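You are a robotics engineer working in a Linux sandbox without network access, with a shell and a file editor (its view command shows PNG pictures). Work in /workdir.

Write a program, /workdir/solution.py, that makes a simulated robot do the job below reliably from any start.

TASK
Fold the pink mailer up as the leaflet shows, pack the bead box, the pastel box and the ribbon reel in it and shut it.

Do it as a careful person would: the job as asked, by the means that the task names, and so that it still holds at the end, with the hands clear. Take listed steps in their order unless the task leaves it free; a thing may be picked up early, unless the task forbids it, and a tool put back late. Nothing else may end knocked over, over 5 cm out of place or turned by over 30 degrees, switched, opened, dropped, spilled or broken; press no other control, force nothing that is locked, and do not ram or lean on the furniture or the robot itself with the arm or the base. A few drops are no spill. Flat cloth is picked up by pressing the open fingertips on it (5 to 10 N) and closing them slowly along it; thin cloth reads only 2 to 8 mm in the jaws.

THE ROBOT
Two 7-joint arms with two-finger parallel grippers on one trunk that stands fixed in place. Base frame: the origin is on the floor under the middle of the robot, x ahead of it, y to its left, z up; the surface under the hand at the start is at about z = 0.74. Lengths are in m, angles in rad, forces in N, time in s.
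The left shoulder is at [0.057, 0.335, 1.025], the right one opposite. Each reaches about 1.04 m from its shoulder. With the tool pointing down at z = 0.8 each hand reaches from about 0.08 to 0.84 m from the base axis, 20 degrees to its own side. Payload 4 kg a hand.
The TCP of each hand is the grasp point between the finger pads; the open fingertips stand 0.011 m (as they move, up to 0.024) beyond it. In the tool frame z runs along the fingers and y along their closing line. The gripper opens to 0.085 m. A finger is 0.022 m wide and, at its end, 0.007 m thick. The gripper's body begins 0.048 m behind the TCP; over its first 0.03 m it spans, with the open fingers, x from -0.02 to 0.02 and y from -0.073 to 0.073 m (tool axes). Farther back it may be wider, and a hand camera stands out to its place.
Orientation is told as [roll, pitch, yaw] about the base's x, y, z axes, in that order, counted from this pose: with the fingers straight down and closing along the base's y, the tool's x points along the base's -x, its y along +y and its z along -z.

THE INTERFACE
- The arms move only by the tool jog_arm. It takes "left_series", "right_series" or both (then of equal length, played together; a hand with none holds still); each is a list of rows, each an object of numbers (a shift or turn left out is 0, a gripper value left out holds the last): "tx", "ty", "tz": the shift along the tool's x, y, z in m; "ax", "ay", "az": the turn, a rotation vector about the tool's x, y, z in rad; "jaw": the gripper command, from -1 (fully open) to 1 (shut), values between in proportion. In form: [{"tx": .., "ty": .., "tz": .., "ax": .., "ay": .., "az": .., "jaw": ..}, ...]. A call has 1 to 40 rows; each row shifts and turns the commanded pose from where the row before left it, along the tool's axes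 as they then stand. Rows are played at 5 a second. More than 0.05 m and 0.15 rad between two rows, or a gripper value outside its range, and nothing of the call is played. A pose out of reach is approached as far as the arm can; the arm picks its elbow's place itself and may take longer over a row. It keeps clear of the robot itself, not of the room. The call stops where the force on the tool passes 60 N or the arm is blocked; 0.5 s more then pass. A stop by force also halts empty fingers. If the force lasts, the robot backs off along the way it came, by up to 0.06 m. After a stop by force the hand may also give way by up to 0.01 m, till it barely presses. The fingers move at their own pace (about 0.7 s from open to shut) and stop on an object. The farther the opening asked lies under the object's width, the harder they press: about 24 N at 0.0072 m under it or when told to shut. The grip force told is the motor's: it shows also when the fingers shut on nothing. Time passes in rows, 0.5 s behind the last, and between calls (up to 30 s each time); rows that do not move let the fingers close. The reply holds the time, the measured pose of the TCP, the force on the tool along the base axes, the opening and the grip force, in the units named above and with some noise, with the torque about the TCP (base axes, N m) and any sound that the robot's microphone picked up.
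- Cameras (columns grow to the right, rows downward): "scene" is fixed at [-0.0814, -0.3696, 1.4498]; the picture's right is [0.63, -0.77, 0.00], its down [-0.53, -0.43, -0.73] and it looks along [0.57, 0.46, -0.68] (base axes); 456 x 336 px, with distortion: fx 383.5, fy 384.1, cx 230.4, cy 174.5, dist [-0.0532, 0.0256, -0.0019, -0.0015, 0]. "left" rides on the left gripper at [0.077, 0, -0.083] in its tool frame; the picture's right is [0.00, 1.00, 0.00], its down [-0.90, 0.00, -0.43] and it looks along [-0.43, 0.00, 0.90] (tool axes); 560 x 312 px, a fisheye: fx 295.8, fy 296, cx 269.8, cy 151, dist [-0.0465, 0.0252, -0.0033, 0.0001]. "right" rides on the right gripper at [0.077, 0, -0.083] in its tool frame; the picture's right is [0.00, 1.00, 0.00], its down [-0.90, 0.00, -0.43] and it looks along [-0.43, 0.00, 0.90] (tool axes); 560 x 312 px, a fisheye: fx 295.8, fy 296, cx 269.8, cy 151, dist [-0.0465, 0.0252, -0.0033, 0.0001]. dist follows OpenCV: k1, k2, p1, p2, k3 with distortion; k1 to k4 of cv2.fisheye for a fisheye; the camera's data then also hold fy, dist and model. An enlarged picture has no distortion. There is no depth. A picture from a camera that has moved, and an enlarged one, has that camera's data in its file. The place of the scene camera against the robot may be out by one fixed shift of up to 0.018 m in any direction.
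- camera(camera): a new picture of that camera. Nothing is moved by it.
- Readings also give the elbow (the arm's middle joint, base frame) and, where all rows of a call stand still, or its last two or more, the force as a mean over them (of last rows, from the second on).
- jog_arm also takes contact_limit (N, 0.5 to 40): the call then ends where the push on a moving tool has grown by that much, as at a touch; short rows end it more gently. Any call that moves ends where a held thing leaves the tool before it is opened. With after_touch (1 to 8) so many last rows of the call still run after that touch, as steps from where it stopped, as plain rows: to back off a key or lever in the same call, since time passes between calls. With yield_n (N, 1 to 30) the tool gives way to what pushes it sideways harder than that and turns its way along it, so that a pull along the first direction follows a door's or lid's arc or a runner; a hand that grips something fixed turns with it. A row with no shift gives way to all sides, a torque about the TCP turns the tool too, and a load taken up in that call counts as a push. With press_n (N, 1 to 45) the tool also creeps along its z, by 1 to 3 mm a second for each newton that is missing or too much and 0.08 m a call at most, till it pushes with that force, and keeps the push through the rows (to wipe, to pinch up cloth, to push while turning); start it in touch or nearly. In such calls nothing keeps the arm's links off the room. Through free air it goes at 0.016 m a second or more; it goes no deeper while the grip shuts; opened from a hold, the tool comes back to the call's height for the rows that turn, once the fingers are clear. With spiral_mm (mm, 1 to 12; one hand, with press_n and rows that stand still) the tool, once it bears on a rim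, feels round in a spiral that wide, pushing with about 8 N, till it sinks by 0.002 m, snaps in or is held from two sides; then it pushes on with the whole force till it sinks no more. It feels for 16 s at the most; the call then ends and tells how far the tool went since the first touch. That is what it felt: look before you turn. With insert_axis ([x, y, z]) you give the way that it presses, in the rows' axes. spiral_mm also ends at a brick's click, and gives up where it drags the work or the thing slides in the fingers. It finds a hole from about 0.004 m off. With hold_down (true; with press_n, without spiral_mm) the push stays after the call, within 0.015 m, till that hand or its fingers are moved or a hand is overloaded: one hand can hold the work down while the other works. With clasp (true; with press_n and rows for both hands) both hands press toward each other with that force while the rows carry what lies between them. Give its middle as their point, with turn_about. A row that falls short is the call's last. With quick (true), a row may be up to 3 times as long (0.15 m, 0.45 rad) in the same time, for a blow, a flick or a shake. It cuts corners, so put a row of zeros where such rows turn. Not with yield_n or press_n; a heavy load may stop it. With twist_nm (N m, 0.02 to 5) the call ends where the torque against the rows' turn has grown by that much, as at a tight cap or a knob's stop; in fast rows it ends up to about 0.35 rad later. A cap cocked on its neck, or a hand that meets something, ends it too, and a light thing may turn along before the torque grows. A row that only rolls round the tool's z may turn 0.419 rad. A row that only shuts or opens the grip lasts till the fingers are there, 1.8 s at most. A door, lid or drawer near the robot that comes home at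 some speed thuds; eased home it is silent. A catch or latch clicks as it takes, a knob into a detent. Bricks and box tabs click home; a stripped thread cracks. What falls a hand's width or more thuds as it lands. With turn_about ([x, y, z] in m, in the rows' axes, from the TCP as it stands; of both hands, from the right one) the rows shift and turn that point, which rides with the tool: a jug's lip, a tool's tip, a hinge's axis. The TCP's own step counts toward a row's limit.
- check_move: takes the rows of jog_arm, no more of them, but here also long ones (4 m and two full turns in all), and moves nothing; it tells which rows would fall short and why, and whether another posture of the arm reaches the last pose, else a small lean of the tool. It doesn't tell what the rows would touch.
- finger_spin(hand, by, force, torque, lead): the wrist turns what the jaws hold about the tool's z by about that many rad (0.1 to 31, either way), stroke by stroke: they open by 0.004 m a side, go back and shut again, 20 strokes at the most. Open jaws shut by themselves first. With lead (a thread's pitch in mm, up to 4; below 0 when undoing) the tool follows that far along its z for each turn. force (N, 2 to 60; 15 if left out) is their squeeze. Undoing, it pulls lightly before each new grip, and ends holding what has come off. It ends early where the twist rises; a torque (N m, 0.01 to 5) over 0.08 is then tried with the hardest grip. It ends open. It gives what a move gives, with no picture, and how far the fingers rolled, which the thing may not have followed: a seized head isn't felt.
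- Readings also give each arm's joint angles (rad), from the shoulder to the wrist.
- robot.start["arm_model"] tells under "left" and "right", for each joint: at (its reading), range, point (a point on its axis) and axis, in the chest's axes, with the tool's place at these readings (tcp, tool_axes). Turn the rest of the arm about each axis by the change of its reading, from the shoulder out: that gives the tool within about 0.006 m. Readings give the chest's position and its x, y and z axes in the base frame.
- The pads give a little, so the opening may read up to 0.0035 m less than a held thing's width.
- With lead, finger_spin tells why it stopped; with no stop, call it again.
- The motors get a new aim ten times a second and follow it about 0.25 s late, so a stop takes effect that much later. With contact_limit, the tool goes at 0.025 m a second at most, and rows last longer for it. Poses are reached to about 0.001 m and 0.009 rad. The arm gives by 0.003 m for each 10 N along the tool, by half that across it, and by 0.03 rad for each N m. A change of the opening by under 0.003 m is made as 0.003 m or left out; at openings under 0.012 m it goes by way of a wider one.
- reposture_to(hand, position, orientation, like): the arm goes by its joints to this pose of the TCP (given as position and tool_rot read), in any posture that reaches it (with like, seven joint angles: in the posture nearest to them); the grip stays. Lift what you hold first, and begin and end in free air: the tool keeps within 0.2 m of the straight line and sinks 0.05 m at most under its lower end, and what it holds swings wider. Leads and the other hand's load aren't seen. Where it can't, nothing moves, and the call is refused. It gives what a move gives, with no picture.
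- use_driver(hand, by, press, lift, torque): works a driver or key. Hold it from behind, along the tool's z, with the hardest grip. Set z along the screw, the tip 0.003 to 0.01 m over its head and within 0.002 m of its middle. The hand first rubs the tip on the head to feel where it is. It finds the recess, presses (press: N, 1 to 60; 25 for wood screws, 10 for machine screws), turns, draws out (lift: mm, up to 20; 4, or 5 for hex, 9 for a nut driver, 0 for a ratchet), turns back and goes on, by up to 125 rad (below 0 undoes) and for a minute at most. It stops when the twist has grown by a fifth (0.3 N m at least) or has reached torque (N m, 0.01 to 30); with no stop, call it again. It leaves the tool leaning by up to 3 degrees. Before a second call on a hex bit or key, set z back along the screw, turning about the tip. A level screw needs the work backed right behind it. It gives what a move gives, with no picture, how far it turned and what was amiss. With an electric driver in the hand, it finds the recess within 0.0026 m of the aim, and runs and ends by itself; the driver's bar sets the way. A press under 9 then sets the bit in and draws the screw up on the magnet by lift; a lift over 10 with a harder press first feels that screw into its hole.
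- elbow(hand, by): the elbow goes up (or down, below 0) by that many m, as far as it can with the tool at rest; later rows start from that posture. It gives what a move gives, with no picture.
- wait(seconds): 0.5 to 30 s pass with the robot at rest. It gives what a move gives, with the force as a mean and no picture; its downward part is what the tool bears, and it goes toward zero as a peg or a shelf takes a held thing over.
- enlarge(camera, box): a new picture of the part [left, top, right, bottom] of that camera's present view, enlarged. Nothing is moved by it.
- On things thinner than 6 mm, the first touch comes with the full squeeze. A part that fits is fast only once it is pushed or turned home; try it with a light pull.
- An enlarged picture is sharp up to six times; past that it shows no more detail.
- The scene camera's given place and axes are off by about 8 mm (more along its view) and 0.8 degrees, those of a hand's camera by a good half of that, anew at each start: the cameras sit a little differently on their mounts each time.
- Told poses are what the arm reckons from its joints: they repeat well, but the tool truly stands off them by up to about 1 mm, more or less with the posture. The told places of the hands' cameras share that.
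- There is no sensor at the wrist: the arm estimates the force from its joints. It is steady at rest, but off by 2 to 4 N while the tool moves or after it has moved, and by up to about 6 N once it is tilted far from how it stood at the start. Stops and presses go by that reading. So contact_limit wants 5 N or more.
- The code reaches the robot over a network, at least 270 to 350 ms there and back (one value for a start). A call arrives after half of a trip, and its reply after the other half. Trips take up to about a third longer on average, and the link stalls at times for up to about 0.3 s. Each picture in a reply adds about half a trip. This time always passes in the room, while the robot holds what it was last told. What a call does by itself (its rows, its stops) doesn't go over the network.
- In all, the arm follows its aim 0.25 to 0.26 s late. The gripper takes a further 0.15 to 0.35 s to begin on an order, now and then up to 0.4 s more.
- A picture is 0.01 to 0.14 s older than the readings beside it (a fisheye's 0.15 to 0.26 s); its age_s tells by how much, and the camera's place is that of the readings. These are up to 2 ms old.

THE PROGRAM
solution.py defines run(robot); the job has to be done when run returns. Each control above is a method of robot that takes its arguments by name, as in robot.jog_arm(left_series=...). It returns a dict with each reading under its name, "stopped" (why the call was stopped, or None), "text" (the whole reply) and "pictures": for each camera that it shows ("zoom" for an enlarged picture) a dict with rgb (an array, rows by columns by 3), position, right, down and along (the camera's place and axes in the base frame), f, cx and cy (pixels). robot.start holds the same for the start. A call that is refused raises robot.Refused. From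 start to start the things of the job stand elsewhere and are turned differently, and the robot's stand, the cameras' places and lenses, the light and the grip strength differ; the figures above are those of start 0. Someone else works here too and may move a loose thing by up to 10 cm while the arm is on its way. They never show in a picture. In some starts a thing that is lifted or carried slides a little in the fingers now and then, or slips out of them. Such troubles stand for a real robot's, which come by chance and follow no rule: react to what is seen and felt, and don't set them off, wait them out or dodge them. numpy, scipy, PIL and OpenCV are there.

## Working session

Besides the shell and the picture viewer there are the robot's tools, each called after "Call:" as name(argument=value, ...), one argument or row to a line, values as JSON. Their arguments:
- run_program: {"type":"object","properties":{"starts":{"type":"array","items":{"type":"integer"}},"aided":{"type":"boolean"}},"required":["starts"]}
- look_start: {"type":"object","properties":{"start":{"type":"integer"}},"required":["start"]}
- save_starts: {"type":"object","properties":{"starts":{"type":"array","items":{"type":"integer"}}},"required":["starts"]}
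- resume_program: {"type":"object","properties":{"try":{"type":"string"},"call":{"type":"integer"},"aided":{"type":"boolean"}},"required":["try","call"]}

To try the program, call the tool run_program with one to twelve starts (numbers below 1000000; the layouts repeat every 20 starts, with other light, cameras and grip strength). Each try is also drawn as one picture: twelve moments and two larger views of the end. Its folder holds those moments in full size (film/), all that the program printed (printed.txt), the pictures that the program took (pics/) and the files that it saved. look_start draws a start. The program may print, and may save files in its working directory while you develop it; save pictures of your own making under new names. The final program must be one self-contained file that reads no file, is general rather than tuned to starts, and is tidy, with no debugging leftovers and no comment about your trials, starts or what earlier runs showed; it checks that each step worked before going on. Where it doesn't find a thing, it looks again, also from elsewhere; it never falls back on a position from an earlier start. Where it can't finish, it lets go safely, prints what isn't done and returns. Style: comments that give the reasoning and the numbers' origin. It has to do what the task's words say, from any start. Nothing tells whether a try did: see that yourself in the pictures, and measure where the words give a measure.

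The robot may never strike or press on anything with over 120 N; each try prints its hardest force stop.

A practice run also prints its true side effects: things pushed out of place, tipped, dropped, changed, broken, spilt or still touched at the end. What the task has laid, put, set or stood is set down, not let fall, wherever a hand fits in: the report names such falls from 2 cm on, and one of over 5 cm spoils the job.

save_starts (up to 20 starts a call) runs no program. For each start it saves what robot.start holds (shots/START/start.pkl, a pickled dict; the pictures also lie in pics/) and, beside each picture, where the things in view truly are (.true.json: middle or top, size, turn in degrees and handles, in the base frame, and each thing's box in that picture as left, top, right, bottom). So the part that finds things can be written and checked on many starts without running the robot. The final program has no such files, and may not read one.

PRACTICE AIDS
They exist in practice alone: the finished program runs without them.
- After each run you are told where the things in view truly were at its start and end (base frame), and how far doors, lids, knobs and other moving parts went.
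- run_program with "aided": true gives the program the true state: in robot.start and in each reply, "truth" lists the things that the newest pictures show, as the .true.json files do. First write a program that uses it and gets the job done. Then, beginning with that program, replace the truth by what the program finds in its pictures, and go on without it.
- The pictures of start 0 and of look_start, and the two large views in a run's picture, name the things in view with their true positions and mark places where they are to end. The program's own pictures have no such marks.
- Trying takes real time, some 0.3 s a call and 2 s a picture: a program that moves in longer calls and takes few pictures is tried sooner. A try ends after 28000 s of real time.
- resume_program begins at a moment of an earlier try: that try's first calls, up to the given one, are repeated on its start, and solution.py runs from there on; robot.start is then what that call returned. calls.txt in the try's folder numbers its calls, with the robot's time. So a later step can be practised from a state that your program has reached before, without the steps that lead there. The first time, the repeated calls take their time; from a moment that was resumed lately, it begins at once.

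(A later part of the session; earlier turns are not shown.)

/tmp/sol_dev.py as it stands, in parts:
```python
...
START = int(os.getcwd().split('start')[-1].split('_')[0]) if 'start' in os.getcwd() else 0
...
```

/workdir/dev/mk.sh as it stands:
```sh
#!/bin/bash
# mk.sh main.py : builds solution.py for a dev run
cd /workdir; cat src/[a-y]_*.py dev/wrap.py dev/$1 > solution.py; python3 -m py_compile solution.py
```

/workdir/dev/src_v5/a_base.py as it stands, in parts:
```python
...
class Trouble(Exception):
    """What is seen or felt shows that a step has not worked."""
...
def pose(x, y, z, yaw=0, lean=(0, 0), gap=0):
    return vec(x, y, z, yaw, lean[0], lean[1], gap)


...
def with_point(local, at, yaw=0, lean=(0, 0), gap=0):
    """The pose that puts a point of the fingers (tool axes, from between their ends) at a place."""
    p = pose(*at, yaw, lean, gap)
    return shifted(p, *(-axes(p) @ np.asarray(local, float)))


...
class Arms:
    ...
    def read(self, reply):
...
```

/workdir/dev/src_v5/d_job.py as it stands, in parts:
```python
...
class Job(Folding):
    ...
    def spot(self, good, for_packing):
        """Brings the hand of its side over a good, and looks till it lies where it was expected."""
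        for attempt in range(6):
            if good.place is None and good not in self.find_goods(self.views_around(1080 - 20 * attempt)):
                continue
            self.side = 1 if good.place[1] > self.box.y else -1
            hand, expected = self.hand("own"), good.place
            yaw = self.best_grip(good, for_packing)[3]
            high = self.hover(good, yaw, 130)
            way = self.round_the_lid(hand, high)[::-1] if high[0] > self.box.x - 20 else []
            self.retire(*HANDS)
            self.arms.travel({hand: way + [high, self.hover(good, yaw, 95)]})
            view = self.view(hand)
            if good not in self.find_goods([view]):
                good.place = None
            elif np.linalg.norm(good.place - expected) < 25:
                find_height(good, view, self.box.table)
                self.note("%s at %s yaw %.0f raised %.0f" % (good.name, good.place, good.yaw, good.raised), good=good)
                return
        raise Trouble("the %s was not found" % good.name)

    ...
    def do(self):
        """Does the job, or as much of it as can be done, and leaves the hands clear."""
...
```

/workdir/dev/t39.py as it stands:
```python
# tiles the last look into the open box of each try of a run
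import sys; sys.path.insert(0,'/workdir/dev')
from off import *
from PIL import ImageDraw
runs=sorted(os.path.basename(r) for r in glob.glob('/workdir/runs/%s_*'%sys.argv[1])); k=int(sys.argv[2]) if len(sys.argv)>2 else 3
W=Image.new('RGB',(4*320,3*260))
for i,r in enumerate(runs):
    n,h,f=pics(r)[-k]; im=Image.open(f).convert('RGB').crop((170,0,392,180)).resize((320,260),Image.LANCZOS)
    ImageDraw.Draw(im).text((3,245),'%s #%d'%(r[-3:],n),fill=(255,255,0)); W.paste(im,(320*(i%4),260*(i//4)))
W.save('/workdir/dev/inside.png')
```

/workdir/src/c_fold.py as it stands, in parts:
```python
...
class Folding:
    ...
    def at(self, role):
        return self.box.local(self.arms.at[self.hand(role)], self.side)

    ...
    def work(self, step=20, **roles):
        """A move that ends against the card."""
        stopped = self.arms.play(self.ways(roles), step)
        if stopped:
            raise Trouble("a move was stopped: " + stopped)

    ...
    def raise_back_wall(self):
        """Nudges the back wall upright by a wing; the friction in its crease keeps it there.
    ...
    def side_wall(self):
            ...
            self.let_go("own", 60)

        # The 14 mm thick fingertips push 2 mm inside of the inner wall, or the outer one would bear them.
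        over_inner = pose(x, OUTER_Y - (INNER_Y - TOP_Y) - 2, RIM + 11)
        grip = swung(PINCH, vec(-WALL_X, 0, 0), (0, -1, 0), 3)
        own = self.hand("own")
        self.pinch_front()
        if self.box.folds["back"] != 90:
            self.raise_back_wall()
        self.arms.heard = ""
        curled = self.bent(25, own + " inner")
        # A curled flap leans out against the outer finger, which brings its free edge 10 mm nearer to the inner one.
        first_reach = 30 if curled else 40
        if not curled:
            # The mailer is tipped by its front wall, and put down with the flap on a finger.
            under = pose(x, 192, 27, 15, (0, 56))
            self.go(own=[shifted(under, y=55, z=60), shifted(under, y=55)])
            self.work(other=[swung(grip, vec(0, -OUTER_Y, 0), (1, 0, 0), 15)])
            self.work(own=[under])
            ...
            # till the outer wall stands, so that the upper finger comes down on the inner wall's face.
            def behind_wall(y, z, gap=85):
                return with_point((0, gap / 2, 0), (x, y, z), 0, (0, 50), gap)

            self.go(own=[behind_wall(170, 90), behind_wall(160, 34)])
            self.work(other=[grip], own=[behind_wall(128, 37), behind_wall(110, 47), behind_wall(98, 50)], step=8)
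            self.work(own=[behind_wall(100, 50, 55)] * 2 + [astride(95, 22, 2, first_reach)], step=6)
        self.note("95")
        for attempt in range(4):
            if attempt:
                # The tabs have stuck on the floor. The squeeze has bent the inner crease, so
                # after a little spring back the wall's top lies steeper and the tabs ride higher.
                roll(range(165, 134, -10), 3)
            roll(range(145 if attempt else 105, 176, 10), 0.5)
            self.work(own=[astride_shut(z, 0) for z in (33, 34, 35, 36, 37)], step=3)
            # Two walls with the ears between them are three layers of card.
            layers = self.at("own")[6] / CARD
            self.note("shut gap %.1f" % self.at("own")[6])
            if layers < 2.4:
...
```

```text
truly, parts that move: pink mailer left back ear turns from 90 (shut) to 0 (open) degrees: 0 at the start, -48.7 to 157.5 on the way, 79.8 at the end; pink mailer left lid wing turns from 90 (shut) to 0 (open) degrees: 0 at the start, 0 to 0 on the way, 0 at the end; pink mailer right inner wall turns from 90 (shut) to 0 (open) degrees: 0 at the start, 0 to 109.6 on the way, 87.9 at the end; pink mailer right wall top turns from 90 (shut) to 0 (open) degrees: 0 at the start, 0 to 99 on the way, 91.5 at the end; pink mailer left outer wall turns from 90 (shut) to 0 (open) degrees: -0 at the start, -0 to 14.6 on the way, 0.6 at the end; pink mailer left wall top turns from 90 (shut) to 0 (open) degrees: 0 at the start, 0 to 0.6 on the way, 0.4 at the end; pink mailer lid turns from 90 (shut) to 0 (open) degrees: -0 at the start, -0.2 to 9.6 on the way, 0.8 at the end; pink mailer back wall turns from 90 (shut) to 0 (open) degrees: -0 at the start, -0 to 153.6 on the way, 90.7 at the end
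Trouble with the right side wall: forced.
Traceback (most recent call last):
  File "solution.py", line 1945, in run
    j.stage(*st)
    ~~~~~~~^^^^^
  File "solution.py", line 1797, in stage
    raise Trouble("there is no getting on with " + what)
<run_path>.Trouble: there is no getting on with the right side wall

start 337: the program crashed; ended at 779 s after 335 calls; force stops 0; side effects: none; picture: runs/058_start337/film.png
truly, at the start (base frame, m): pink mailer middle [0.432, 0.08, 0.741], turned -122.0 degrees; bead box middle [0.398, -0.196, 0.749], turned -121.0 degrees; pink mailer inside top [0.436, 0.078, 0.743], turned -122.0 degrees; pastel box middle [0.624, 0.271, 0.748], turned -33.0 degrees; ribbon reel middle [0.538, -0.208, 0.749], turned 146.0 degrees; pink mailer right lid wing middle [0.528, -0.105, 0.741], turned to 0.0 degrees (shut 90.0, open 0.0); pink mailer left front ear middle [0.419, 0.226, 0.741], turned to -0.0 degrees (shut 90.0, open 0.0); pink mailer right back ear middle [0.446, -0.066, 0.741], turned to 0.0 degrees (shut 90.0, open 0.0); pink mailer left outer wall middle [0.499, 0.186, 0.741], turned to -0.0 degrees (shut 90.0, open 0.0); pink mailer front wall middle [0.356, 0.128, 0.741], turned to 0.0 degrees (shut 90.0, open 0.0); pink mailer left wall top middle [0.517, 0.215, 0.741], turned to 0.0 degrees (shut 90.0, open 0.0); pink mailer left inner wall middle [0.536, 0.244, 0.741], turned to 0.0 degrees (shut 90.0, open 0.0); pink mailer left back ear middle [0.57, 0.131, 0.741], turned to 0.0 degrees (shut 90.0, open 0.0); pink mailer lid middle [0.584, -0.016, 0.741], turned to -0.0 degrees (shut 90.0, open 0.0); pink mailer right inner wall middle [0.329, -0.084, 0.741], turned to 0.0 degrees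 (shut 90.0, open 0.0); pink mailer tuck flap middle [0.656, -0.061, 0.741], turned to -0.0 degrees (shut 90.0, open 0.0)
truly, at the end (base frame, m): pink mailer middle [0.454, 0.041, 0.741], turned -89.0 degrees; bead box middle [0.36, -0.239, 0.749], turned -121.0 degrees; pink mailer inside top [0.458, 0.041, 0.743], turned -89.0 degrees; pastel box middle [0.624, 0.271, 0.748], turned -33.0 degrees; ribbon reel middle [0.544, -0.224, 0.749], turned 145.0 degrees; pink mailer tuck flap middle [0.509, 0.042, 0.947], turned to 0.8 degrees (shut 90.0, open 0.0); pink mailer right lid wing middle [0.513, -0.064, 0.863], turned to -0.2 degrees (shut 90.0, open 0.0); pink mailer right wall top middle [0.456, -0.049, 0.804], turned to 92.9 degrees (shut 90.0, open 0.0); pink mailer right front ear middle [0.422, -0.05, 0.773], turned to 89.5 degrees (shut 90.0, open 0.0); pink mailer right outer wall middle [0.456, -0.053, 0.773], turned to 89.6 degrees (shut 90.0, open 0.0); pink mailer right inner wall middle [0.456, -0.045, 0.773], turned to 86.4 degrees (shut 90.0, open 0.0); pink mailer lid middle [0.511, 0.042, 0.862], turned to 0.8 degrees (shut 90.0, open 0.0); pink mailer left lid wing middle [0.51, 0.147, 0.863], turned to 0.0 degrees (shut 90.0, open 0.0); pink mailer front wall middle [0.394, 0.04, 0.773], turned to 87.8 degrees (shut 90.0, open 0.0); pink mailer back wall middle [0.513, 0.042, 0.773], turned to 90.7 degrees (shut 90.0, open 0.0); pink mailer left back ear middle [0.486, 0.135, 0.771], turned to 80.8 degrees (shut 90.0, open 0.0)
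truly, parts that move: pink mailer right lid wing turns from 90 (shut) to 0 (open) degrees: 0 at the start, -0.2 to 4.1 on the way, -0.2 at the end; pink mailer left front ear turns from 90 (shut) to 0 (open) degrees: -0 at the start, -8.3 to 165.7 on the way, 84.6 at the end; pink mailer right back ear turns from 90 (shut) to 0 (open) degrees: 0 at the start, -46.3 to 157.9 on the way, 89.5 at the end; pink mailer left outer wall turns from 90 (shut) to 0 (open) degrees: -0 at the start, -0 to 13.9 on the way, 0.6 at the end; pink mailer front wall turns from 90 (shut) to 0 (open) degrees: 0 at the start, 0 to 138.9 on the way, 87.8 at the end; pink mailer left wall top turns from 90 (shut) to 0 (open) degrees: 0 at the start, 0 to 1 on the way, 0.6 at the end; pink mailer left inner wall turns from 90 (shut) to 0 (open) degrees: 0 at the start, 0 to 0.3 on the way, 0.3 at the end; pink mailer left back ear turns from 90 (shut) to 0 (open) degrees: 0 at the start, -46.3 to 159 on the way, 80.8 at the end
Trouble with the right side wall: forced.
Traceback (most recent call last):
  File "solution.py", line 1945, in run
    j.stage(*st)
    ~~~~~~~^^^^^
  File "solution.py", line 1797, in stage
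    raise Trouble("there is no getting on with " + what)
<run_path>.Trouble: there is no getting on with the right side wall
```

```bash
cd /workdir; for s in 466 321 332 334 426 445 335 338; do echo == $s; grep -E " 95 t| shut gap | eased | trouble|edged" runs/058_start$s/notes.txt | sed -E 's/ t=[0-9.]+ fL[^|]*\|[^|]*\|//; s/ (LBE|LFE|RBE|RFE)[0-9]+//g' | tr '\n' ';'; echo; done; for s in 351 320; do echo == $s; grep -E " 95 t| shut gap | eased | trouble|edged" runs/058_start$s/notes.txt | sed -E 's/ t=[0-9.]+ fL[^|]*\|[^|]*\|//; s/ (LBE|LFE|RBE|RFE)[0-9]+//g' | head -12| tr '\n' ';'; echo; done; for s in 466 321 332 334 426 445 351 335 333 338 320 337; do echo -n "$s clicks at: "; grep -B1 -i "click" runs/058_start$s/log.txt | grep -oE "^[0-9]+ t|click" | tr '\n' ' '; echo; done
```

```text
== 466
#138 95 BW85 RIW11 RWT84;#147 shut gap 18.0 BW86 RIW81 RWT85;#156 shut gap 9.2 BW86 RIW110 RWT70;#160 eased BW88 RIW99 RWT80;#180 95 BW88 LIW12 LWT84;#189 shut gap 16.4 BW88 LWT78;#198 shut gap 9.6 BW88 LIW110 LWT70;#202 eased BW88 LIW98 LWT81;
== 321
#150 95 BW87 RIW12 RWT82;#159 shut gap 18.4 BW87 RIW82 RWT84;#168 shut gap 17.2 BW87 RWT80;#177 shut gap 14.4 BW87 RIW98 RWT74;#186 shut gap 9.2 BW87 RIW110 RWT70;#190 eased BW86 RIW101 RWT78;#210 95 BW88 LIW12 LWT82;#219 shut gap 19.2 BW88 LIW81 LWT85;#228 shut gap 14.8 BW88 LIW98 LWT74;#237 shut gap 9.6 BW88 LIW110 LWT70;#241 eased BW88 LIW101 LWT78;
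== 332
#115 95 BW87 RIW11 RWT83;#124 shut gap 17.2 BW87 RWT81;#133 shut gap 9.7 BW86 RIW110 RWT70;#137 eased BW88 RIW98 RWT81;#157 95 BW88 LIW11 LWT82;#166 shut gap 18.3 BW88 LIW81;#175 shut gap 9.7 BW88 LIW110 LWT70;#179 eased BW88 LIW98 LWT81;
== 334
#137 95 BW84 RIW10 RWT84;#146 shut gap 16.8 BW86 RWT81;#155 shut gap 13.2 BW86 RIW103 RWT71;#164 shut gap 9.2 BW86 RIW110 RWT70;#168 eased BW86 RIW100 RWT80;#188 95 BW88 LIW11 LWT83;#197 shut gap 18.4 BW88 LIW81 LWT85;#206 shut gap 9.6 BW88 LIW110 LWT70;#210 eased BW88 LIW100 LWT79;
== 426
#137 95 BW84 RIW12 RWT81;#146 shut gap 18.8 BW86 RIW74;#155 shut gap 16.8 BW86 RWT80;#164 shut gap 10.6 BW86 RIW109 RWT70;#168 eased BW86 RIW101 RWT78;#188 95 BW88 LIW12 LWT81;#197 shut gap 20.5 BW88 LIW71;#206 shut gap 12.9 BW88 LIW104 LWT71;#215 shut gap 9.2 BW88 LIW110 LWT70;#219 eased BW88 LIW102 LWT78;
== 445
#135 95 BW85 RIW11 RWT84;#144 shut gap 18.3 BW86 RIW82 RWT84;#153 shut gap 14.5 BW86 RIW97 RWT74;#162 shut gap 9.3 BW86 RIW110 RWT70;#166 eased BW88 RIW98 RWT81;#186 95 BW88 LIW11 LWT83;#195 shut gap 19.1 BW88 LIW77;#204 shut gap 13.6 BW88 LIW102 LWT72;#213 shut gap 9.3 BW88 LIW110 LWT71;#217 eased BW88 LIW101 LWT78;
== 335
#121 95 BW85 RIW12 RWT83;#130 shut gap 16.7 BW86 RWT80;#130 trouble: forced BW86 RWT80;#145 95 BW86 RIW47 ROW84 RWT59;#154 shut gap 9.3 BW86 RIW110 RWT70;#158 eased BW86 RIW101 RWT78;#178 95 BW88 LIW11 LWT84;#187 shut gap 17.0 BW88 LWT81;#187 trouble: forced BW88 LWT81;#199 95 BW88 LIW47 LOW83 LWT63;#208 shut gap 9.6 BW88 LIW107 LWT73;#212 eased BW88 LIW97 LWT82;
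== 338
#114 95 BW86 RIW11 RWT82;#123 shut gap 18.0 BW86 RIW78;#123 trouble: forced BW86 RIW78;#138 95 BW86 RIW41 RWT60;#147 shut gap 9.2 BW86 RIW110 RWT70;#151 eased BW86 RIW101 RWT78;#171 95 BW88 LIW12 LWT82;#180 shut gap 14.7 BW88 LIW96 LWT75;#180 trouble: forced BW88 LIW96 LWT75;#192 95 BW88 LIW56 LWT57;#201 shut gap 9.2 BW88 LIW110 LWT70;#205 eased BW88 LIW101 LWT78;
== 351
#153 95 BW84 RIW12 RWT83;#162 shut gap 9.1 BW86 RIW110 RWT70;#162 trouble: forced BW86 RIW110 RWT70;#177 95 BW91 RIW99 RWT81;#186 shut gap 9.6 BW90 RIW99 RWT81;#190 eased BW90 RIW98 RWT82;#204 95 BW91;#213 shut gap 9.6 BW91;#217 eased BW91;#231 95 BW91;#240 shut gap 9.6 BW91;#244 eased BW91;
== 320
#149 95 BW85 RIW11 RWT84;#158 shut gap 9.2 BW86 RIW110 RWT70;#158 trouble: forced BW86 RIW110 RWT70;#173 95 BW91 RIW99 RWT80;#175 edged 50.0 BW91 RIW99 RWT80;#184 shut gap 9.7 BW91 RIW99 RWT81;#188 eased BW91 RIW98 RWT81;#202 95 BW91;#211 shut gap 9.7 BW91;#215 eased BW91;#229 95 BW91;#238 shut gap 9.7 BW91;
466 clicks at: 159 t click click 200 t click click 
321 clicks at: 191 t click click 242 t click click 
332 clicks at: 136 t click click 178 t click click 
334 clicks at: 169 t click click 211 t click click 
426 clicks at: 169 t click click 220 t click click 
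445 clicks at: 165 t click click 218 t click click 
351 clicks at: 172 t click click 
335 clicks at: 159 t click click 211 t click click 
333 clicks at: 161 t click click 
338 clicks at: 152 t click click 206 t click click 
320 clicks at: 169 t click click 
337 clicks at: 154 t click click 
```

```bash
cd /workdir; for r in runs/0{36,37,38,40,45,47,49,50,55}_*; do [ -f $r/log.txt ] && grep -o "click" $r/log.txt | wc -l; done | sort -n | uniq -c; grep -ohE "heard[^/]*" runs/0{45,47,49,50,55}_*/log.txt | sort | uniq -c | sort -rn | head; grep -n "heard\|clicks" src/*.py dev/wrap.py | cut -c1-170
```

```text
      1 0
     72 4
     54 heard: click, click 
     50 heard: click, click
      1 heard: thud 
src/a_base.py:165:        self.heard = ""
src/a_base.py:170:        self.heard += reply.get("heard", "")
src/c_fold.py:53:        self.clicks = {h: 0 for h in HANDS}
src/c_fold.py:357:        self.arms.heard = ""
src/c_fold.py:406:        # Each tab clicks as it locks.
src/c_fold.py:407:        self.clicks[own] += self.arms.heard.count("click")
src/c_fold.py:409:        locked = self.clicks[own] >= 2
src/d_job.py:159:        if min(self.clicks.values()) >= 2:
src/d_job.py:342:        box, locked = self.box, min(self.clicks.values()) >= 2
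src/d_job.py:425:            yield ("the %s side wall" % h, SIDE[h], self.side_wall, lambda: self.clicks[h] >= 2 and self.bent(80, parts[0]),
dev/wrap.py:43:            if seen: pickle.dump(dict(box=vars(seen), clicks=self.clicks, aim=a.aim, side=self.side, bench=vars(self.bench), cams={h: vars(c) for h, c in s
```

```bash
cd /workdir; python3 - <<'E'
p='src/c_fold.py'; s=open(p).read()
s=s.replace('''            self.raise_back_wall()
        self.arms.heard = ""
''','''            self.raise_back_wall()
''')
s=s.replace('''        # Each tab clicks as it locks.
        self.clicks[own] += self.arms.heard.count("click")
''','''        # Each tab clicks as it locks, which may also have been when a troubled attempt let go of it.
        self.clicks[own] += self.arms.heard.count("click")
        self.arms.heard = ""
''')
s=s.replace("        for attempt in range(4):\n            if attempt:\n                # The tabs","        for attempt in range(6):\n            if attempt:\n                # The tabs")
open(p,'w').write(s)
E
cat > dev/m8.py <<'E'
FORCE = {335: ['shut gap'] * 2, 338: ['shut gap'] * 2, 351: ['95', '95'], 320: ['shut gap', 'tuck gripped'], 337: ['eased', 'wing in'], 333: ['under', 'lid 36'],
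         322: ['lifted', 'vee 35'], 323: ['lowered', 'vee 18'], 324: ['100', 'last 9'], 326: ['short', 'down'], 329: ['ears', 'gripped'], 330: ['lift braced', 'upright', 'set down']}[START]
EDGE = (335, 338)
class T(Dev):
    spoiled = set()
    def note(self, tag, **k):
        super().note(tag, **k)
        if FORCE and tag.startswith(FORCE[0]) and (FORCE[0], self.side) not in self.spoiled:
            self.spoiled.add((FORCE.pop(0), self.side))
            raise Trouble('forced at ' + tag)
        if START in EDGE and tag == '95' and ('shut gap', self.side) in self.spoiled and ('e', self.side) not in self.spoiled:
            self.spoiled.add(('e', self.side))
            tip = lambda y, z, lean, gap: with_point((0, gap / 2, 0), (-8, y, z), 0, (0, lean), gap)
            self.work(own=[tip(100, 50, 40, 85)] * 3 + [tip(100, 45, 5, 85)], step=6)
            self.work(own=[tip(100, 45, 5, 85)] + [pose(-8, 68, 45, 0, (0, 5), 50)] * 3, step=6)
            super().note('edged %.1f' % self.at('own')[6])
def run(robot): T(robot).do()
E
bash dev/mk.sh m8.py; python3 dev/t39.py 057 3
```

```text
(no output)
```

View /workdir/dev/inside.png

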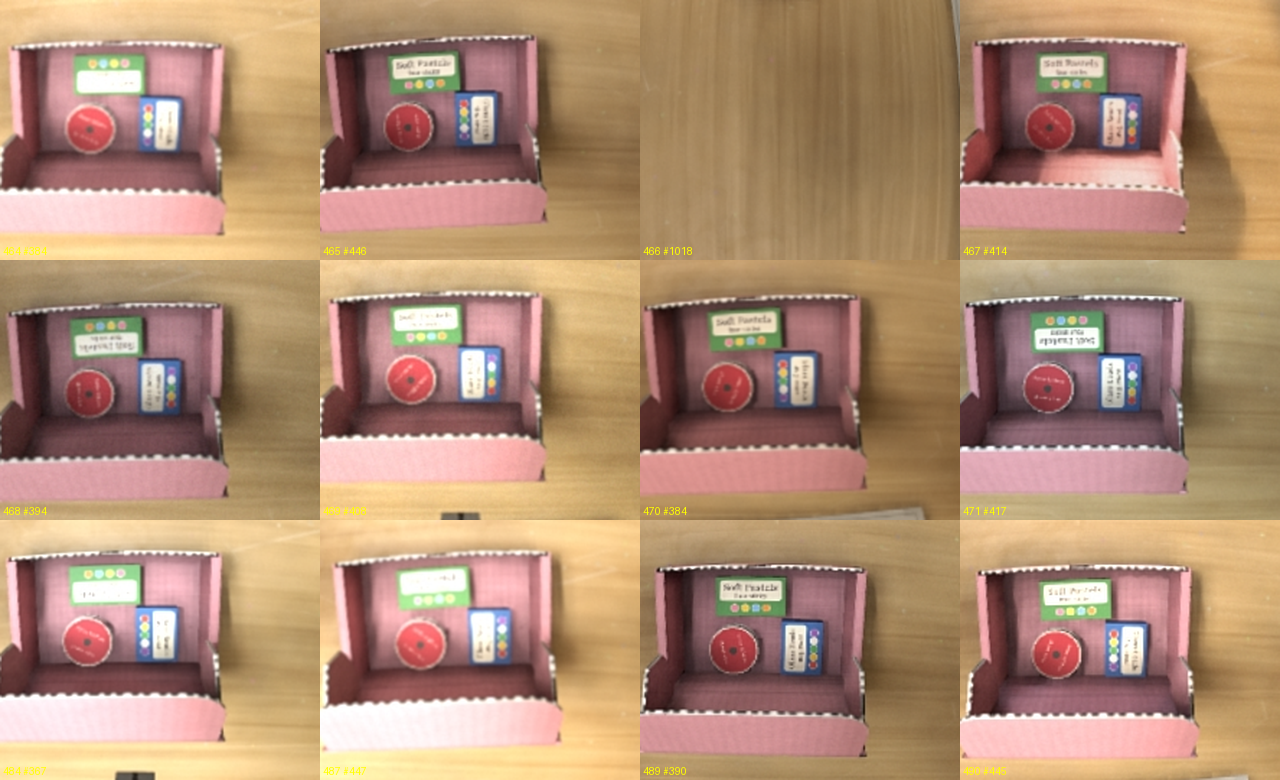

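Call:
run_program(
  starts=[335,338,351,320,337,333,322,323,324,326,329,330],
  aided=true,
)

```text
start 335: the program ran to its end; ended at 806 s after 339 calls; force stops 0; side effects: none; picture: runs/059_start335/film.png
truly, at the start (base frame, m): pink mailer middle [0.326, -0.025, 0.741], turned -97.0 degrees; bead box middle [0.565, -0.234, 0.749], turned -108.0 degrees; pink mailer inside top [0.33, -0.025, 0.743], turned -97.0 degrees; pastel box middle [0.485, 0.323, 0.748], turned -178.0 degrees; ribbon reel middle [0.354, -0.315, 0.749], turned -51.0 degrees; pink mailer left back ear middle [0.429, 0.079, 0.741], turned to 0.0 degrees (shut 90.0, open 0.0); pink mailer left lid wing middle [0.518, 0.057, 0.741], turned to 0.0 degrees (shut 90.0, open 0.0); pink mailer left outer wall middle [0.342, 0.099, 0.741], turned to -0.0 degrees (shut 90.0, open 0.0); pink mailer left wall top middle [0.346, 0.134, 0.741], turned to 0.0 degrees (shut 90.0, open 0.0); pink mailer left inner wall middle [0.35, 0.168, 0.741], turned to 0.0 degrees (shut 90.0, open 0.0); pink mailer back wall middle [0.416, -0.036, 0.741], turned to -0.0 degrees (shut 90.0, open 0.0); pink mailer lid middle [0.504, -0.047, 0.741], turned to -0.0 degrees (shut 90.0, open 0.0); pink mailer right lid wing middle [0.492, -0.152, 0.741], turned to 0.0 degrees (shut 90.0, open 0.0); pink mailer right back ear middle [0.4, -0.151, 0.741], turned to 0.0 degrees (shut 90.0, open 0.0); pink mailer left front ear middle [0.252, 0.102, 0.741], turned to -0.0 degrees (shut 90.0, open 0.0); pink mailer tuck flap middle [0.589, -0.058, 0.741], turned to -0.0 degrees (shut 90.0, open 0.0)
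truly, at the end (base frame, m): pink mailer middle [0.454, -0.001, 0.741], turned -90.0 degrees; bead box middle [0.565, -0.234, 0.749], turned -108.0 degrees; pink mailer inside top [0.458, -0.001, 0.743], turned -90.0 degrees; pastel box middle [0.485, 0.323, 0.748], turned -178.0 degrees; ribbon reel middle [0.354, -0.315, 0.749], turned -51.0 degrees; pink mailer left lid wing middle [0.516, 0.105, 0.863], turned to 0.0 degrees (shut 90.0, open 0.0); pink mailer right lid wing middle [0.515, -0.106, 0.863], turned to 1.0 degrees (shut 90.0, open 0.0); pink mailer left wall top middle [0.455, 0.133, 0.794], turned to 33.6 degrees (shut 90.0, open 0.0); pink mailer left inner wall middle [0.455, 0.105, 0.81], turned to 70.6 degrees (shut 90.0, open 0.0); pink mailer right wall top middle [0.454, -0.091, 0.804], turned to 92.5 degrees (shut 90.0, open 0.0); pink mailer left outer wall middle [0.455, 0.113, 0.766], turned to 51.0 degrees (shut 90.0, open 0.0); pink mailer left front ear middle [0.421, 0.091, 0.773], turned to 85.3 degrees (shut 90.0, open 0.0); pink mailer right outer wall middle [0.454, -0.094, 0.773], turned to 89.6 degrees (shut 90.0, open 0.0); pink mailer right inner wall middle [0.454, -0.087, 0.773], turned to 86.9 degrees (shut 90.0, open 0.0); pink mailer left back ear middle [0.488, 0.091, 0.772], turned to 86.0 degrees (shut 90.0, open 0.0); pink mailer tuck flap middle [0.517, -0.001, 0.947], turned to 0.8 degrees (shut 90.0, open 0.0)
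truly, parts that move: pink mailer left back ear turns from 90 (shut) to 0 (open) degrees: 0 at the start, -45.8 to 157.4 on the way, 86 at the end; pink mailer left lid wing turns from 90 (shut) to 0 (open) degrees: 0 at the start, 0 to 0.1 on the way, 0 at the end; pink mailer left outer wall turns from 90 (shut) to 0 (open) degrees: -0 at the start, -0 to 90.4 on the way, 51 at the end; pink mailer left wall top turns from 90 (shut) to 0 (open) degrees: 0 at the start, 0 to 99.7 on the way, 33.6 at the end; pink mailer left inner wall turns from 90 (shut) to 0 (open) degrees: 0 at the start, 0 to 118.3 on the way, 70.6 at the end; pink mailer back wall turns from 90 (shut) to 0 (open) degrees: -0 at the start, -0 to 152.8 on the way, 89 at the end; pink mailer lid turns from 90 (shut) to 0 (open) degrees: -0 at the start, -0.2 to 9.8 on the way, -0.2 at the end; pink mailer right lid wing turns from 90 (shut) to 0 (open) degrees: 0 at the start, 0 to 4 on the way, 1 at the end
Trouble with the right side wall: forced at shut gap 9.6.
Trouble with the left side wall: forced at shut gap 17.7.
Trouble with the left side wall: the inner wall is caught by its edge.
Giving up: there is no getting on with the left side wall.
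Not done: the left side wall, packing the bead box, packing the pastel box, packing the ribbon reel, the tuck flap and left wing, the right wing, the lid.

start 338: the program ran to its end; ended at 722 s after 291 calls; force stops 0; side effects: none; picture: runs/059_start338/film.png
truly, at the start (base frame, m): pink mailer middle [0.485, 0.052, 0.741], turned -63.0 degrees; bead box middle [0.585, -0.259, 0.749], turned 125.0 degrees; pink mailer inside top [0.489, 0.054, 0.743], turned -63.0 degrees; pastel box middle [0.711, 0.324, 0.748], turned -129.0 degrees; ribbon reel middle [0.721, -0.139, 0.749], turned -65.0 degrees; pink mailer right inner wall middle [0.574, -0.12, 0.741], turned to 0.0 degrees (shut 90.0, open 0.0); pink mailer right front ear middle [0.459, -0.092, 0.741], turned to -0.0 degrees (shut 90.0, open 0.0); pink mailer right wall top middle [0.559, -0.09, 0.741], turned to 0.0 degrees (shut 90.0, open 0.0); pink mailer right outer wall middle [0.543, -0.059, 0.741], turned to -0.0 degrees (shut 90.0, open 0.0); pink mailer left back ear middle [0.511, 0.197, 0.741], turned to 0.0 degrees (shut 90.0, open 0.0); pink mailer left inner wall middle [0.396, 0.225, 0.741], turned to 0.0 degrees (shut 90.0, open 0.0); pink mailer left wall top middle [0.412, 0.194, 0.741], turned to 0.0 degrees (shut 90.0, open 0.0); pink mailer left outer wall middle [0.428, 0.163, 0.741], turned to -0.0 degrees (shut 90.0, open 0.0); pink mailer left lid wing middle [0.597, 0.229, 0.741], turned to 0.0 degrees (shut 90.0, open 0.0); pink mailer right back ear middle [0.618, -0.01, 0.741], turned to 0.0 degrees (shut 90.0, open 0.0); pink mailer front wall middle [0.405, 0.011, 0.741], turned to 0.0 degrees (shut 90.0, open 0.0)
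truly, at the end (base frame, m): pink mailer middle [0.472, 0.001, 0.741], turned -91.0 degrees; bead box middle [0.585, -0.259, 0.749], turned 125.0 degrees; pink mailer inside top [0.476, 0.001, 0.743], turned -91.0 degrees; pastel box middle [0.711, 0.324, 0.748], turned -129.0 degrees; ribbon reel middle [0.721, -0.139, 0.749], turned -65.0 degrees; pink mailer right lid wing middle [0.532, -0.105, 0.863], turned to 0.9 degrees (shut 90.0, open 0.0); pink mailer left lid wing middle [0.535, 0.106, 0.863], turned to 0.0 degrees (shut 90.0, open 0.0); pink mailer right wall top middle [0.47, -0.132, 0.794], turned to 29.7 degrees (shut 90.0, open 0.0); pink mailer right inner wall middle [0.471, -0.105, 0.812], turned to 71.6 degrees (shut 90.0, open 0.0); pink mailer left inner wall middle [0.474, 0.195, 0.743], turned to 0.1 degrees (shut 90.0, open 0.0); pink mailer right outer wall middle [0.47, -0.112, 0.766], turned to 51.1 degrees (shut 90.0, open 0.0); pink mailer left front ear middle [0.436, 0.094, 0.775], turned to 84.3 degrees (shut 90.0, open 0.0); pink mailer left wall top middle [0.474, 0.161, 0.742], turned to 0.4 degrees (shut 90.0, open 0.0); pink mailer right front ear middle [0.433, -0.091, 0.775], turned to 84.0 degrees (shut 90.0, open 0.0); pink mailer right back ear middle [0.504, -0.091, 0.773], turned to 85.3 degrees (shut 90.0, open 0.0); pink mailer left back ear middle [0.507, 0.095, 0.772], turned to 80.0 degrees (shut 90.0, open 0.0)
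truly, parts that move: pink mailer right inner wall turns from 90 (shut) to 0 (open) degrees: 0 at the start, 0 to 120.1 on the way, 71.6 at the end; pink mailer right front ear turns from 90 (shut) to 0 (open) degrees: -0 at the start, -5.2 to 162.7 on the way, 84 at the end; pink mailer right wall top turns from 90 (shut) to 0 (open) degrees: 0 at the start, -1.5 to 99.3 on the way, 29.7 at the end; pink mailer right outer wall turns from 90 (shut) to 0 (open) degrees: -0 at the start, -0.1 to 90.4 on the way, 51.1 at the end; pink mailer left back ear turns from 90 (shut) to 0 (open) degrees: 0 at the start, -48.9 to 157 on the way, 80 at the end; pink mailer left inner wall turns from 90 (shut) to 0 (open) degrees: 0 at the start, 0 to 0.2 on the way, 0.1 at the end; pink mailer left wall top turns from 90 (shut) to 0 (open) degrees: 0 at the start, 0 to 0.6 on the way, 0.4 at the end; pink mailer left outer wall turns from 90 (shut) to 0 (open) degrees: -0 at the start, -0 to 13.6 on the way, 0.7 at the end
Trouble with the right side wall: forced at shut gap 17.3.
Trouble with the right side wall: the inner wall is caught by its edge.
Giving up: there is no getting on with the right side wall.
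Not done: the right side wall, the left side wall, packing the bead box, packing the pastel box, packing the ribbon reel, the tuck flap and left wing, the right wing, the lid.

start 351: the program ran to its end; ended at 668 s after 281 calls; force stops 0; side effects: none; picture: runs/059_start351/film.png
truly, at the start (base frame, m): pink mailer middle [0.406, 0.041, 0.741], turned -82.0 degrees; bead box middle [0.427, -0.313, 0.749], turned 42.0 degrees; pink mailer inside top [0.41, 0.041, 0.743], turned -82.0 degrees; pastel box middle [0.556, 0.334, 0.748], turned -3.0 degrees; ribbon reel middle [0.589, -0.267, 0.749], turned 51.0 degrees; pink mailer left back ear middle [0.479, 0.168, 0.741], turned to 0.0 degrees (shut 90.0, open 0.0); pink mailer right inner wall middle [0.431, -0.152, 0.741], turned to 0.0 degrees (shut 90.0, open 0.0); pink mailer left lid wing middle [0.57, 0.169, 0.741], turned to 0.0 degrees (shut 90.0, open 0.0); pink mailer right wall top middle [0.427, -0.118, 0.741], turned to 0.0 degrees (shut 90.0, open 0.0); pink mailer left inner wall middle [0.38, 0.233, 0.741], turned to 0.0 degrees (shut 90.0, open 0.0); pink mailer left wall top middle [0.385, 0.199, 0.741], turned to 0.0 degrees (shut 90.0, open 0.0); pink mailer left outer wall middle [0.389, 0.165, 0.741], turned to -0.0 degrees (shut 90.0, open 0.0); pink mailer right outer wall middle [0.422, -0.083, 0.741], turned to -0.0 degrees (shut 90.0, open 0.0); pink mailer right front ear middle [0.332, -0.086, 0.741], turned to -0.0 degrees (shut 90.0, open 0.0); pink mailer right back ear middle [0.509, -0.063, 0.741], turned to 0.0 degrees (shut 90.0, open 0.0); pink mailer back wall middle [0.495, 0.053, 0.741], turned to -0.0 degrees (shut 90.0, open 0.0)
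truly, at the end (base frame, m): pink mailer middle [0.456, 0.002, 0.741], turned -90.0 degrees; bead box middle [0.427, -0.313, 0.749], turned 42.0 degrees; pink mailer inside top [0.46, 0.002, 0.743], turned -90.0 degrees; pastel box middle [0.556, 0.334, 0.748], turned -3.0 degrees; ribbon reel middle [0.589, -0.267, 0.749], turned 51.0 degrees; pink mailer right inner wall middle [0.456, -0.131, 0.801], turned to 33.0 degrees (shut 90.0, open 0.0); pink mailer left lid wing middle [0.525, 0.108, 0.862], turned to 0.0 degrees (shut 90.0, open 0.0); pink mailer right lid wing middle [0.525, -0.103, 0.862], turned to 1.4 degrees (shut 90.0, open 0.0); pink mailer right wall top middle [0.456, -0.148, 0.772], turned to 65.4 degrees (shut 90.0, open 0.0); pink mailer left inner wall middle [0.455, 0.196, 0.743], turned to 0.2 degrees (shut 90.0, open 0.0); pink mailer left wall top middle [0.455, 0.162, 0.742], turned to 0.6 degrees (shut 90.0, open 0.0); pink mailer right front ear middle [0.419, -0.091, 0.775], turned to 84.1 degrees (shut 90.0, open 0.0); pink mailer left front ear middle [0.418, 0.094, 0.775], turned to 84.5 degrees (shut 90.0, open 0.0); pink mailer right outer wall middle [0.456, -0.12, 0.755], turned to 25.0 degrees (shut 90.0, open 0.0); pink mailer left back ear middle [0.491, 0.097, 0.774], turned to 80.4 degrees (shut 90.0, open 0.0); pink mailer right back ear middle [0.492, -0.091, 0.774], turned to 81.7 degrees (shut 90.0, open 0.0)
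truly, parts that move: pink mailer left back ear turns from 90 (shut) to 0 (open) degrees: 0 at the start, -47.2 to 157.9 on the way, 80.4 at the end; pink mailer right inner wall turns from 90 (shut) to 0 (open) degrees: 0 at the start, 0 to 66 on the way, 33 at the end; pink mailer left lid wing turns from 90 (shut) to 0 (open) degrees: 0 at the start, 0 to 0.1 on the way, 0 at the end; pink mailer right wall top turns from 90 (shut) to 0 (open) degrees: 0 at the start, 0 to 112.3 on the way, 65.4 at the end; pink mailer left inner wall turns from 90 (shut) to 0 (open) degrees: 0 at the start, 0 to 0.3 on the way, 0.2 at the end; pink mailer left wall top turns from 90 (shut) to 0 (open) degrees: 0 at the start, 0 to 1 on the way, 0.6 at the end; pink mailer left outer wall turns from 90 (shut) to 0 (open) degrees: -0 at the start, -0 to 14.5 on the way, 0.4 at the end; pink mailer right outer wall turns from 90 (shut) to 0 (open) degrees: -0 at the start, -0.1 to 90.6 on the way, 25 at the end
Trouble with the right side wall: forced at 95.
Trouble with the right side wall: the inner wall is caught by its edge.
Trouble with the right side wall: the two walls are not both between the fingers.
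Trouble with the right side wall: the two walls are not both between the fingers.
Trouble with the right side wall: the two walls are not both between the fingers.
Trouble with the right side wall: the two walls are not both between the fingers.
Trouble with the right side wall: the two walls are not both between the fingers.
Giving up: there is no getting on with the right side wall.
Not done: the right side wall, the left side wall, packing the bead box, packing the pastel box, packing the ribbon reel, the tuck flap and left wing, the right wing, the lid.

start 320: the program ran to its end; ended at 900 s after 414 calls; force stops 0; side effects: none; picture: runs/059_start320/film.png
truly, at the start (base frame, m): pink mailer middle [0.395, 0.078, 0.741], turned -73.0 degrees; bead box middle [0.291, -0.147, 0.749], turned -56.0 degrees; pink mailer inside top [0.399, 0.08, 0.743], turned -73.0 degrees; pastel box middle [0.413, 0.37, 0.748], turned -97.0 degrees; ribbon reel middle [0.409, -0.231, 0.749], turned 136.0 degrees; pink mailer left back ear middle [0.445, 0.216, 0.741], turned to 0.0 degrees (shut 90.0, open 0.0); pink mailer left lid wing middle [0.535, 0.232, 0.741], turned to 0.0 degrees (shut 90.0, open 0.0); pink mailer right inner wall middle [0.453, -0.107, 0.741], turned to 0.0 degrees (shut 90.0, open 0.0); pink mailer right wall top middle [0.442, -0.074, 0.741], turned to 0.0 degrees (shut 90.0, open 0.0); pink mailer left outer wall middle [0.358, 0.198, 0.741], turned to -0.0 degrees (shut 90.0, open 0.0); pink mailer left wall top middle [0.347, 0.231, 0.741], turned to 0.0 degrees (shut 90.0, open 0.0); pink mailer lid middle [0.566, 0.132, 0.741], turned to -0.0 degrees (shut 90.0, open 0.0); pink mailer back wall middle [0.481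, 0.105, 0.741], turned to -0.0 degrees (shut 90.0, open 0.0); pink mailer left inner wall middle [0.337, 0.264, 0.741], turned to 0.0 degrees (shut 90.0, open 0.0); pink mailer right outer wall middle [0.432, -0.041, 0.741], turned to -0.0 degrees (shut 90.0, open 0.0); pink mailer tuck flap middle [0.647, 0.157, 0.741], turned to -0.0 degrees (shut 90.0, open 0.0)
truly, at the end (base frame, m): pink mailer right wall top middle [0.469, -0.085, 0.804], turned to 92.1 degrees (shut 90.0, open 0.0); pink mailer left wall top middle [0.474, 0.095, 0.804], turned to 92.5 degrees (shut 90.0, open 0.0); pink mailer right outer wall middle [0.469, -0.088, 0.773], turned to 89.6 degrees (shut 90.0, open 0.0); pink mailer left outer wall middle [0.474, 0.099, 0.773], turned to 89.6 degrees (shut 90.0, open 0.0); pink mailer left front ear middle [0.441, 0.096, 0.772], turned to 89.5 degrees (shut 90.0, open 0.0); pink mailer right inner wall middle [0.469, -0.081, 0.773], turned to 87.3 degrees (shut 90.0, open 0.0); pink mailer right lid wing middle [0.47, -0.074, 0.779], turned to 96.8 degrees (shut 90.0, open 0.0); pink mailer left inner wall middle [0.474, 0.092, 0.773], turned to 86.8 degrees (shut 90.0, open 0.0); pink mailer lid middle [0.472, 0.005, 0.802], turned to 91.1 degrees (shut 90.0, open 0.0); pink mailer tuck flap middle [0.415, 0.007, 0.772], turned to 88.5 degrees (shut 90.0, open 0.0); pink mailer front wall middle [0.412, 0.007, 0.773], turned to 89.2 degrees (shut 90.0, open 0.0); pink mailer back wall middle [0.53, 0.004, 0.773], turned to 91.1 degrees (shut 90.0, open 0.0); owl wing middle [0.488, -0.515, 0.745], turned -76.0 degrees; owl beak middle [0.596, -0.531, 0.745], turned -55.0 degrees; mailer leaflet middle [0.787, 0.02, 0.873], turned -90.0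 degrees; owl belly middle [0.448, -0.615, 0.745], turned -114.0 degrees
truly, parts that move: pink mailer left back ear turns from 90 (shut) to 0 (open) degrees: 0 at the start, -47.5 to 158.6 on the way, 89.5 at the end; pink mailer left lid wing turns from 90 (shut) to 0 (open) degrees: 0 at the start, 0 to 161.1 on the way, 94.9 at the end; pink mailer right inner wall turns from 90 (shut) to 0 (open) degrees: 0 at the start, 0 to 111.6 on the way, 87.3 at the end; pink mailer right wall top turns from 90 (shut) to 0 (open) degrees: 0 at the start, 0 to 98.9 on the way, 92.1 at the end; pink mailer left outer wall turns from 90 (shut) to 0 (open) degrees: -0 at the start, -0 to 90.4 on the way, 89.6 at the end; pink mailer left wall top turns from 90 (shut) to 0 (open) degrees: 0 at the start, 0 to 99 on the way, 92.5 at the end; pink mailer lid turns from 90 (shut) to 0 (open) degrees: -0 at the start, -3.4 to 91.1 on the way, 91.1 at the end; pink mailer back wall turns from 90 (shut) to 0 (open) degrees: -0 at the start, -0 to 153.3 on the way, 91.1 at the end
Trouble with the front wall: the right hand has lost its hold.
Trouble with the right side wall: forced at shut gap 9.2.
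Trouble with the tuck flap and left wing: forced at tuck gripped 3.2.
The mailer is folded, packed and shut.

start 337: the program ran to its end; ended at 845 s after 397 calls; force stops 0; side effects: none; picture: runs/059_start337/film.png
truly, at the start (base frame, m): pink mailer middle [0.432, 0.08, 0.741], turned -122.0 degrees; bead box middle [0.398, -0.196, 0.749], turned -121.0 degrees; pink mailer inside top [0.436, 0.078, 0.743], turned -122.0 degrees; pastel box middle [0.624, 0.271, 0.748], turned -33.0 degrees; ribbon reel middle [0.538, -0.208, 0.749], turned 146.0 degrees; pink mailer right lid wing middle [0.528, -0.105, 0.741], turned to 0.0 degrees (shut 90.0, open 0.0); pink mailer left front ear middle [0.419, 0.226, 0.741], turned to -0.0 degrees (shut 90.0, open 0.0); pink mailer right back ear middle [0.446, -0.066, 0.741], turned to 0.0 degrees (shut 90.0, open 0.0); pink mailer left outer wall middle [0.499, 0.186, 0.741], turned to -0.0 degrees (shut 90.0, open 0.0); pink mailer front wall middle [0.356, 0.128, 0.741], turned to 0.0 degrees (shut 90.0, open 0.0); pink mailer left wall top middle [0.517, 0.215, 0.741], turned to 0.0 degrees (shut 90.0, open 0.0); pink mailer left inner wall middle [0.536, 0.244, 0.741], turned to 0.0 degrees (shut 90.0, open 0.0); pink mailer left back ear middle [0.57, 0.131, 0.741], turned to 0.0 degrees (shut 90.0, open 0.0); pink mailer lid middle [0.584, -0.016, 0.741], turned to -0.0 degrees (shut 90.0, open 0.0); pink mailer right inner wall middle [0.329, -0.084, 0.741], turned to 0.0 degrees (shut 90.0, open 0.0); pink mailer tuck flap middle [0.656, -0.061, 0.741], turned to -0.0 degrees (shut 90.0, open 0.0)
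truly, at the end (base frame, m): pink mailer right wall top middle [0.471, -0.044, 0.804], turned to 90.9 degrees (shut 90.0, open 0.0); pink mailer left wall top middle [0.474, 0.136, 0.804], turned to 92.6 degrees (shut 90.0, open 0.0); pink mailer left outer wall middle [0.474, 0.14, 0.773], turned to 89.6 degrees (shut 90.0, open 0.0); pink mailer right outer wall middle [0.471, -0.047, 0.773], turned to 89.6 degrees (shut 90.0, open 0.0); pink mailer left front ear middle [0.441, 0.137, 0.772], turned to 89.5 degrees (shut 90.0, open 0.0); pink mailer right inner wall middle [0.471, -0.04, 0.773], turned to 88.5 degrees (shut 90.0, open 0.0); pink mailer left inner wall middle [0.474, 0.132, 0.773], turned to 86.8 degrees (shut 90.0, open 0.0); pink mailer right lid wing middle [0.472, -0.033, 0.779], turned to 96.2 degrees (shut 90.0, open 0.0); pink mailer lid middle [0.473, 0.046, 0.802], turned to 91.2 degrees (shut 90.0, open 0.0); pink mailer front wall middle [0.413, 0.047, 0.773], turned to 89.3 degrees (shut 90.0, open 0.0); pink mailer tuck flap middle [0.416, 0.047, 0.772], turned to 88.4 degrees (shut 90.0, open 0.0); pink mailer back wall middle [0.531, 0.045, 0.773], turned to 91.1 degrees (shut 90.0, open 0.0); mailer leaflet middle [0.829, -0.052, 0.873], turned -89.0 degrees; teal t-shirt middle [0.484, 0.661, 0.763], its own corners (two of the hem, then the upper outer ends) [[0.403, 0.619, 0.742], [0.486, 0.58, 0.755], [0.56, 0.591, 0.751], [0.424, 0.75, 0.741]], the middle of its top edge [0.596, 0.657, 0.754], 24% lying open
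truly, parts that move: pink mailer right lid wing turns from 90 (shut) to 0 (open) degrees: 0 at the start, 0 to 163.4 on the way, 96.2 at the end; pink mailer left front ear turns from 90 (shut) to 0 (open) degrees: -0 at the start, -8.7 to 164.6 on the way, 89.5 at the end; pink mailer right back ear turns from 90 (shut) to 0 (open) degrees: 0 at the start, -47.8 to 158.6 on the way, 89.5 at the end; pink mailer left outer wall turns from 90 (shut) to 0 (open) degrees: -0 at the start, -0 to 90.4 on the way, 89.6 at the end; pink mailer front wall turns from 90 (shut) to 0 (open) degrees: 0 at the start, 0 to 139.1 on the way, 89.3 at the end; pink mailer left wall top turns from 90 (shut) to 0 (open) degrees: 0 at the start, 0 to 99.6 on the way, 92.6 at the end; pink mailer left inner wall turns from 90 (shut) to 0 (open) degrees: 0 at the start, 0 to 109.8 on the way, 86.8 at the end; pink mailer left back ear turns from 90 (shut) to 0 (open) degrees: 0 at the start, -47.8 to 159.2 on the way, 89.5 at the end
Trouble with the right side wall: forced at eased.
Trouble with the tuck flap and left wing: forced at wing in.
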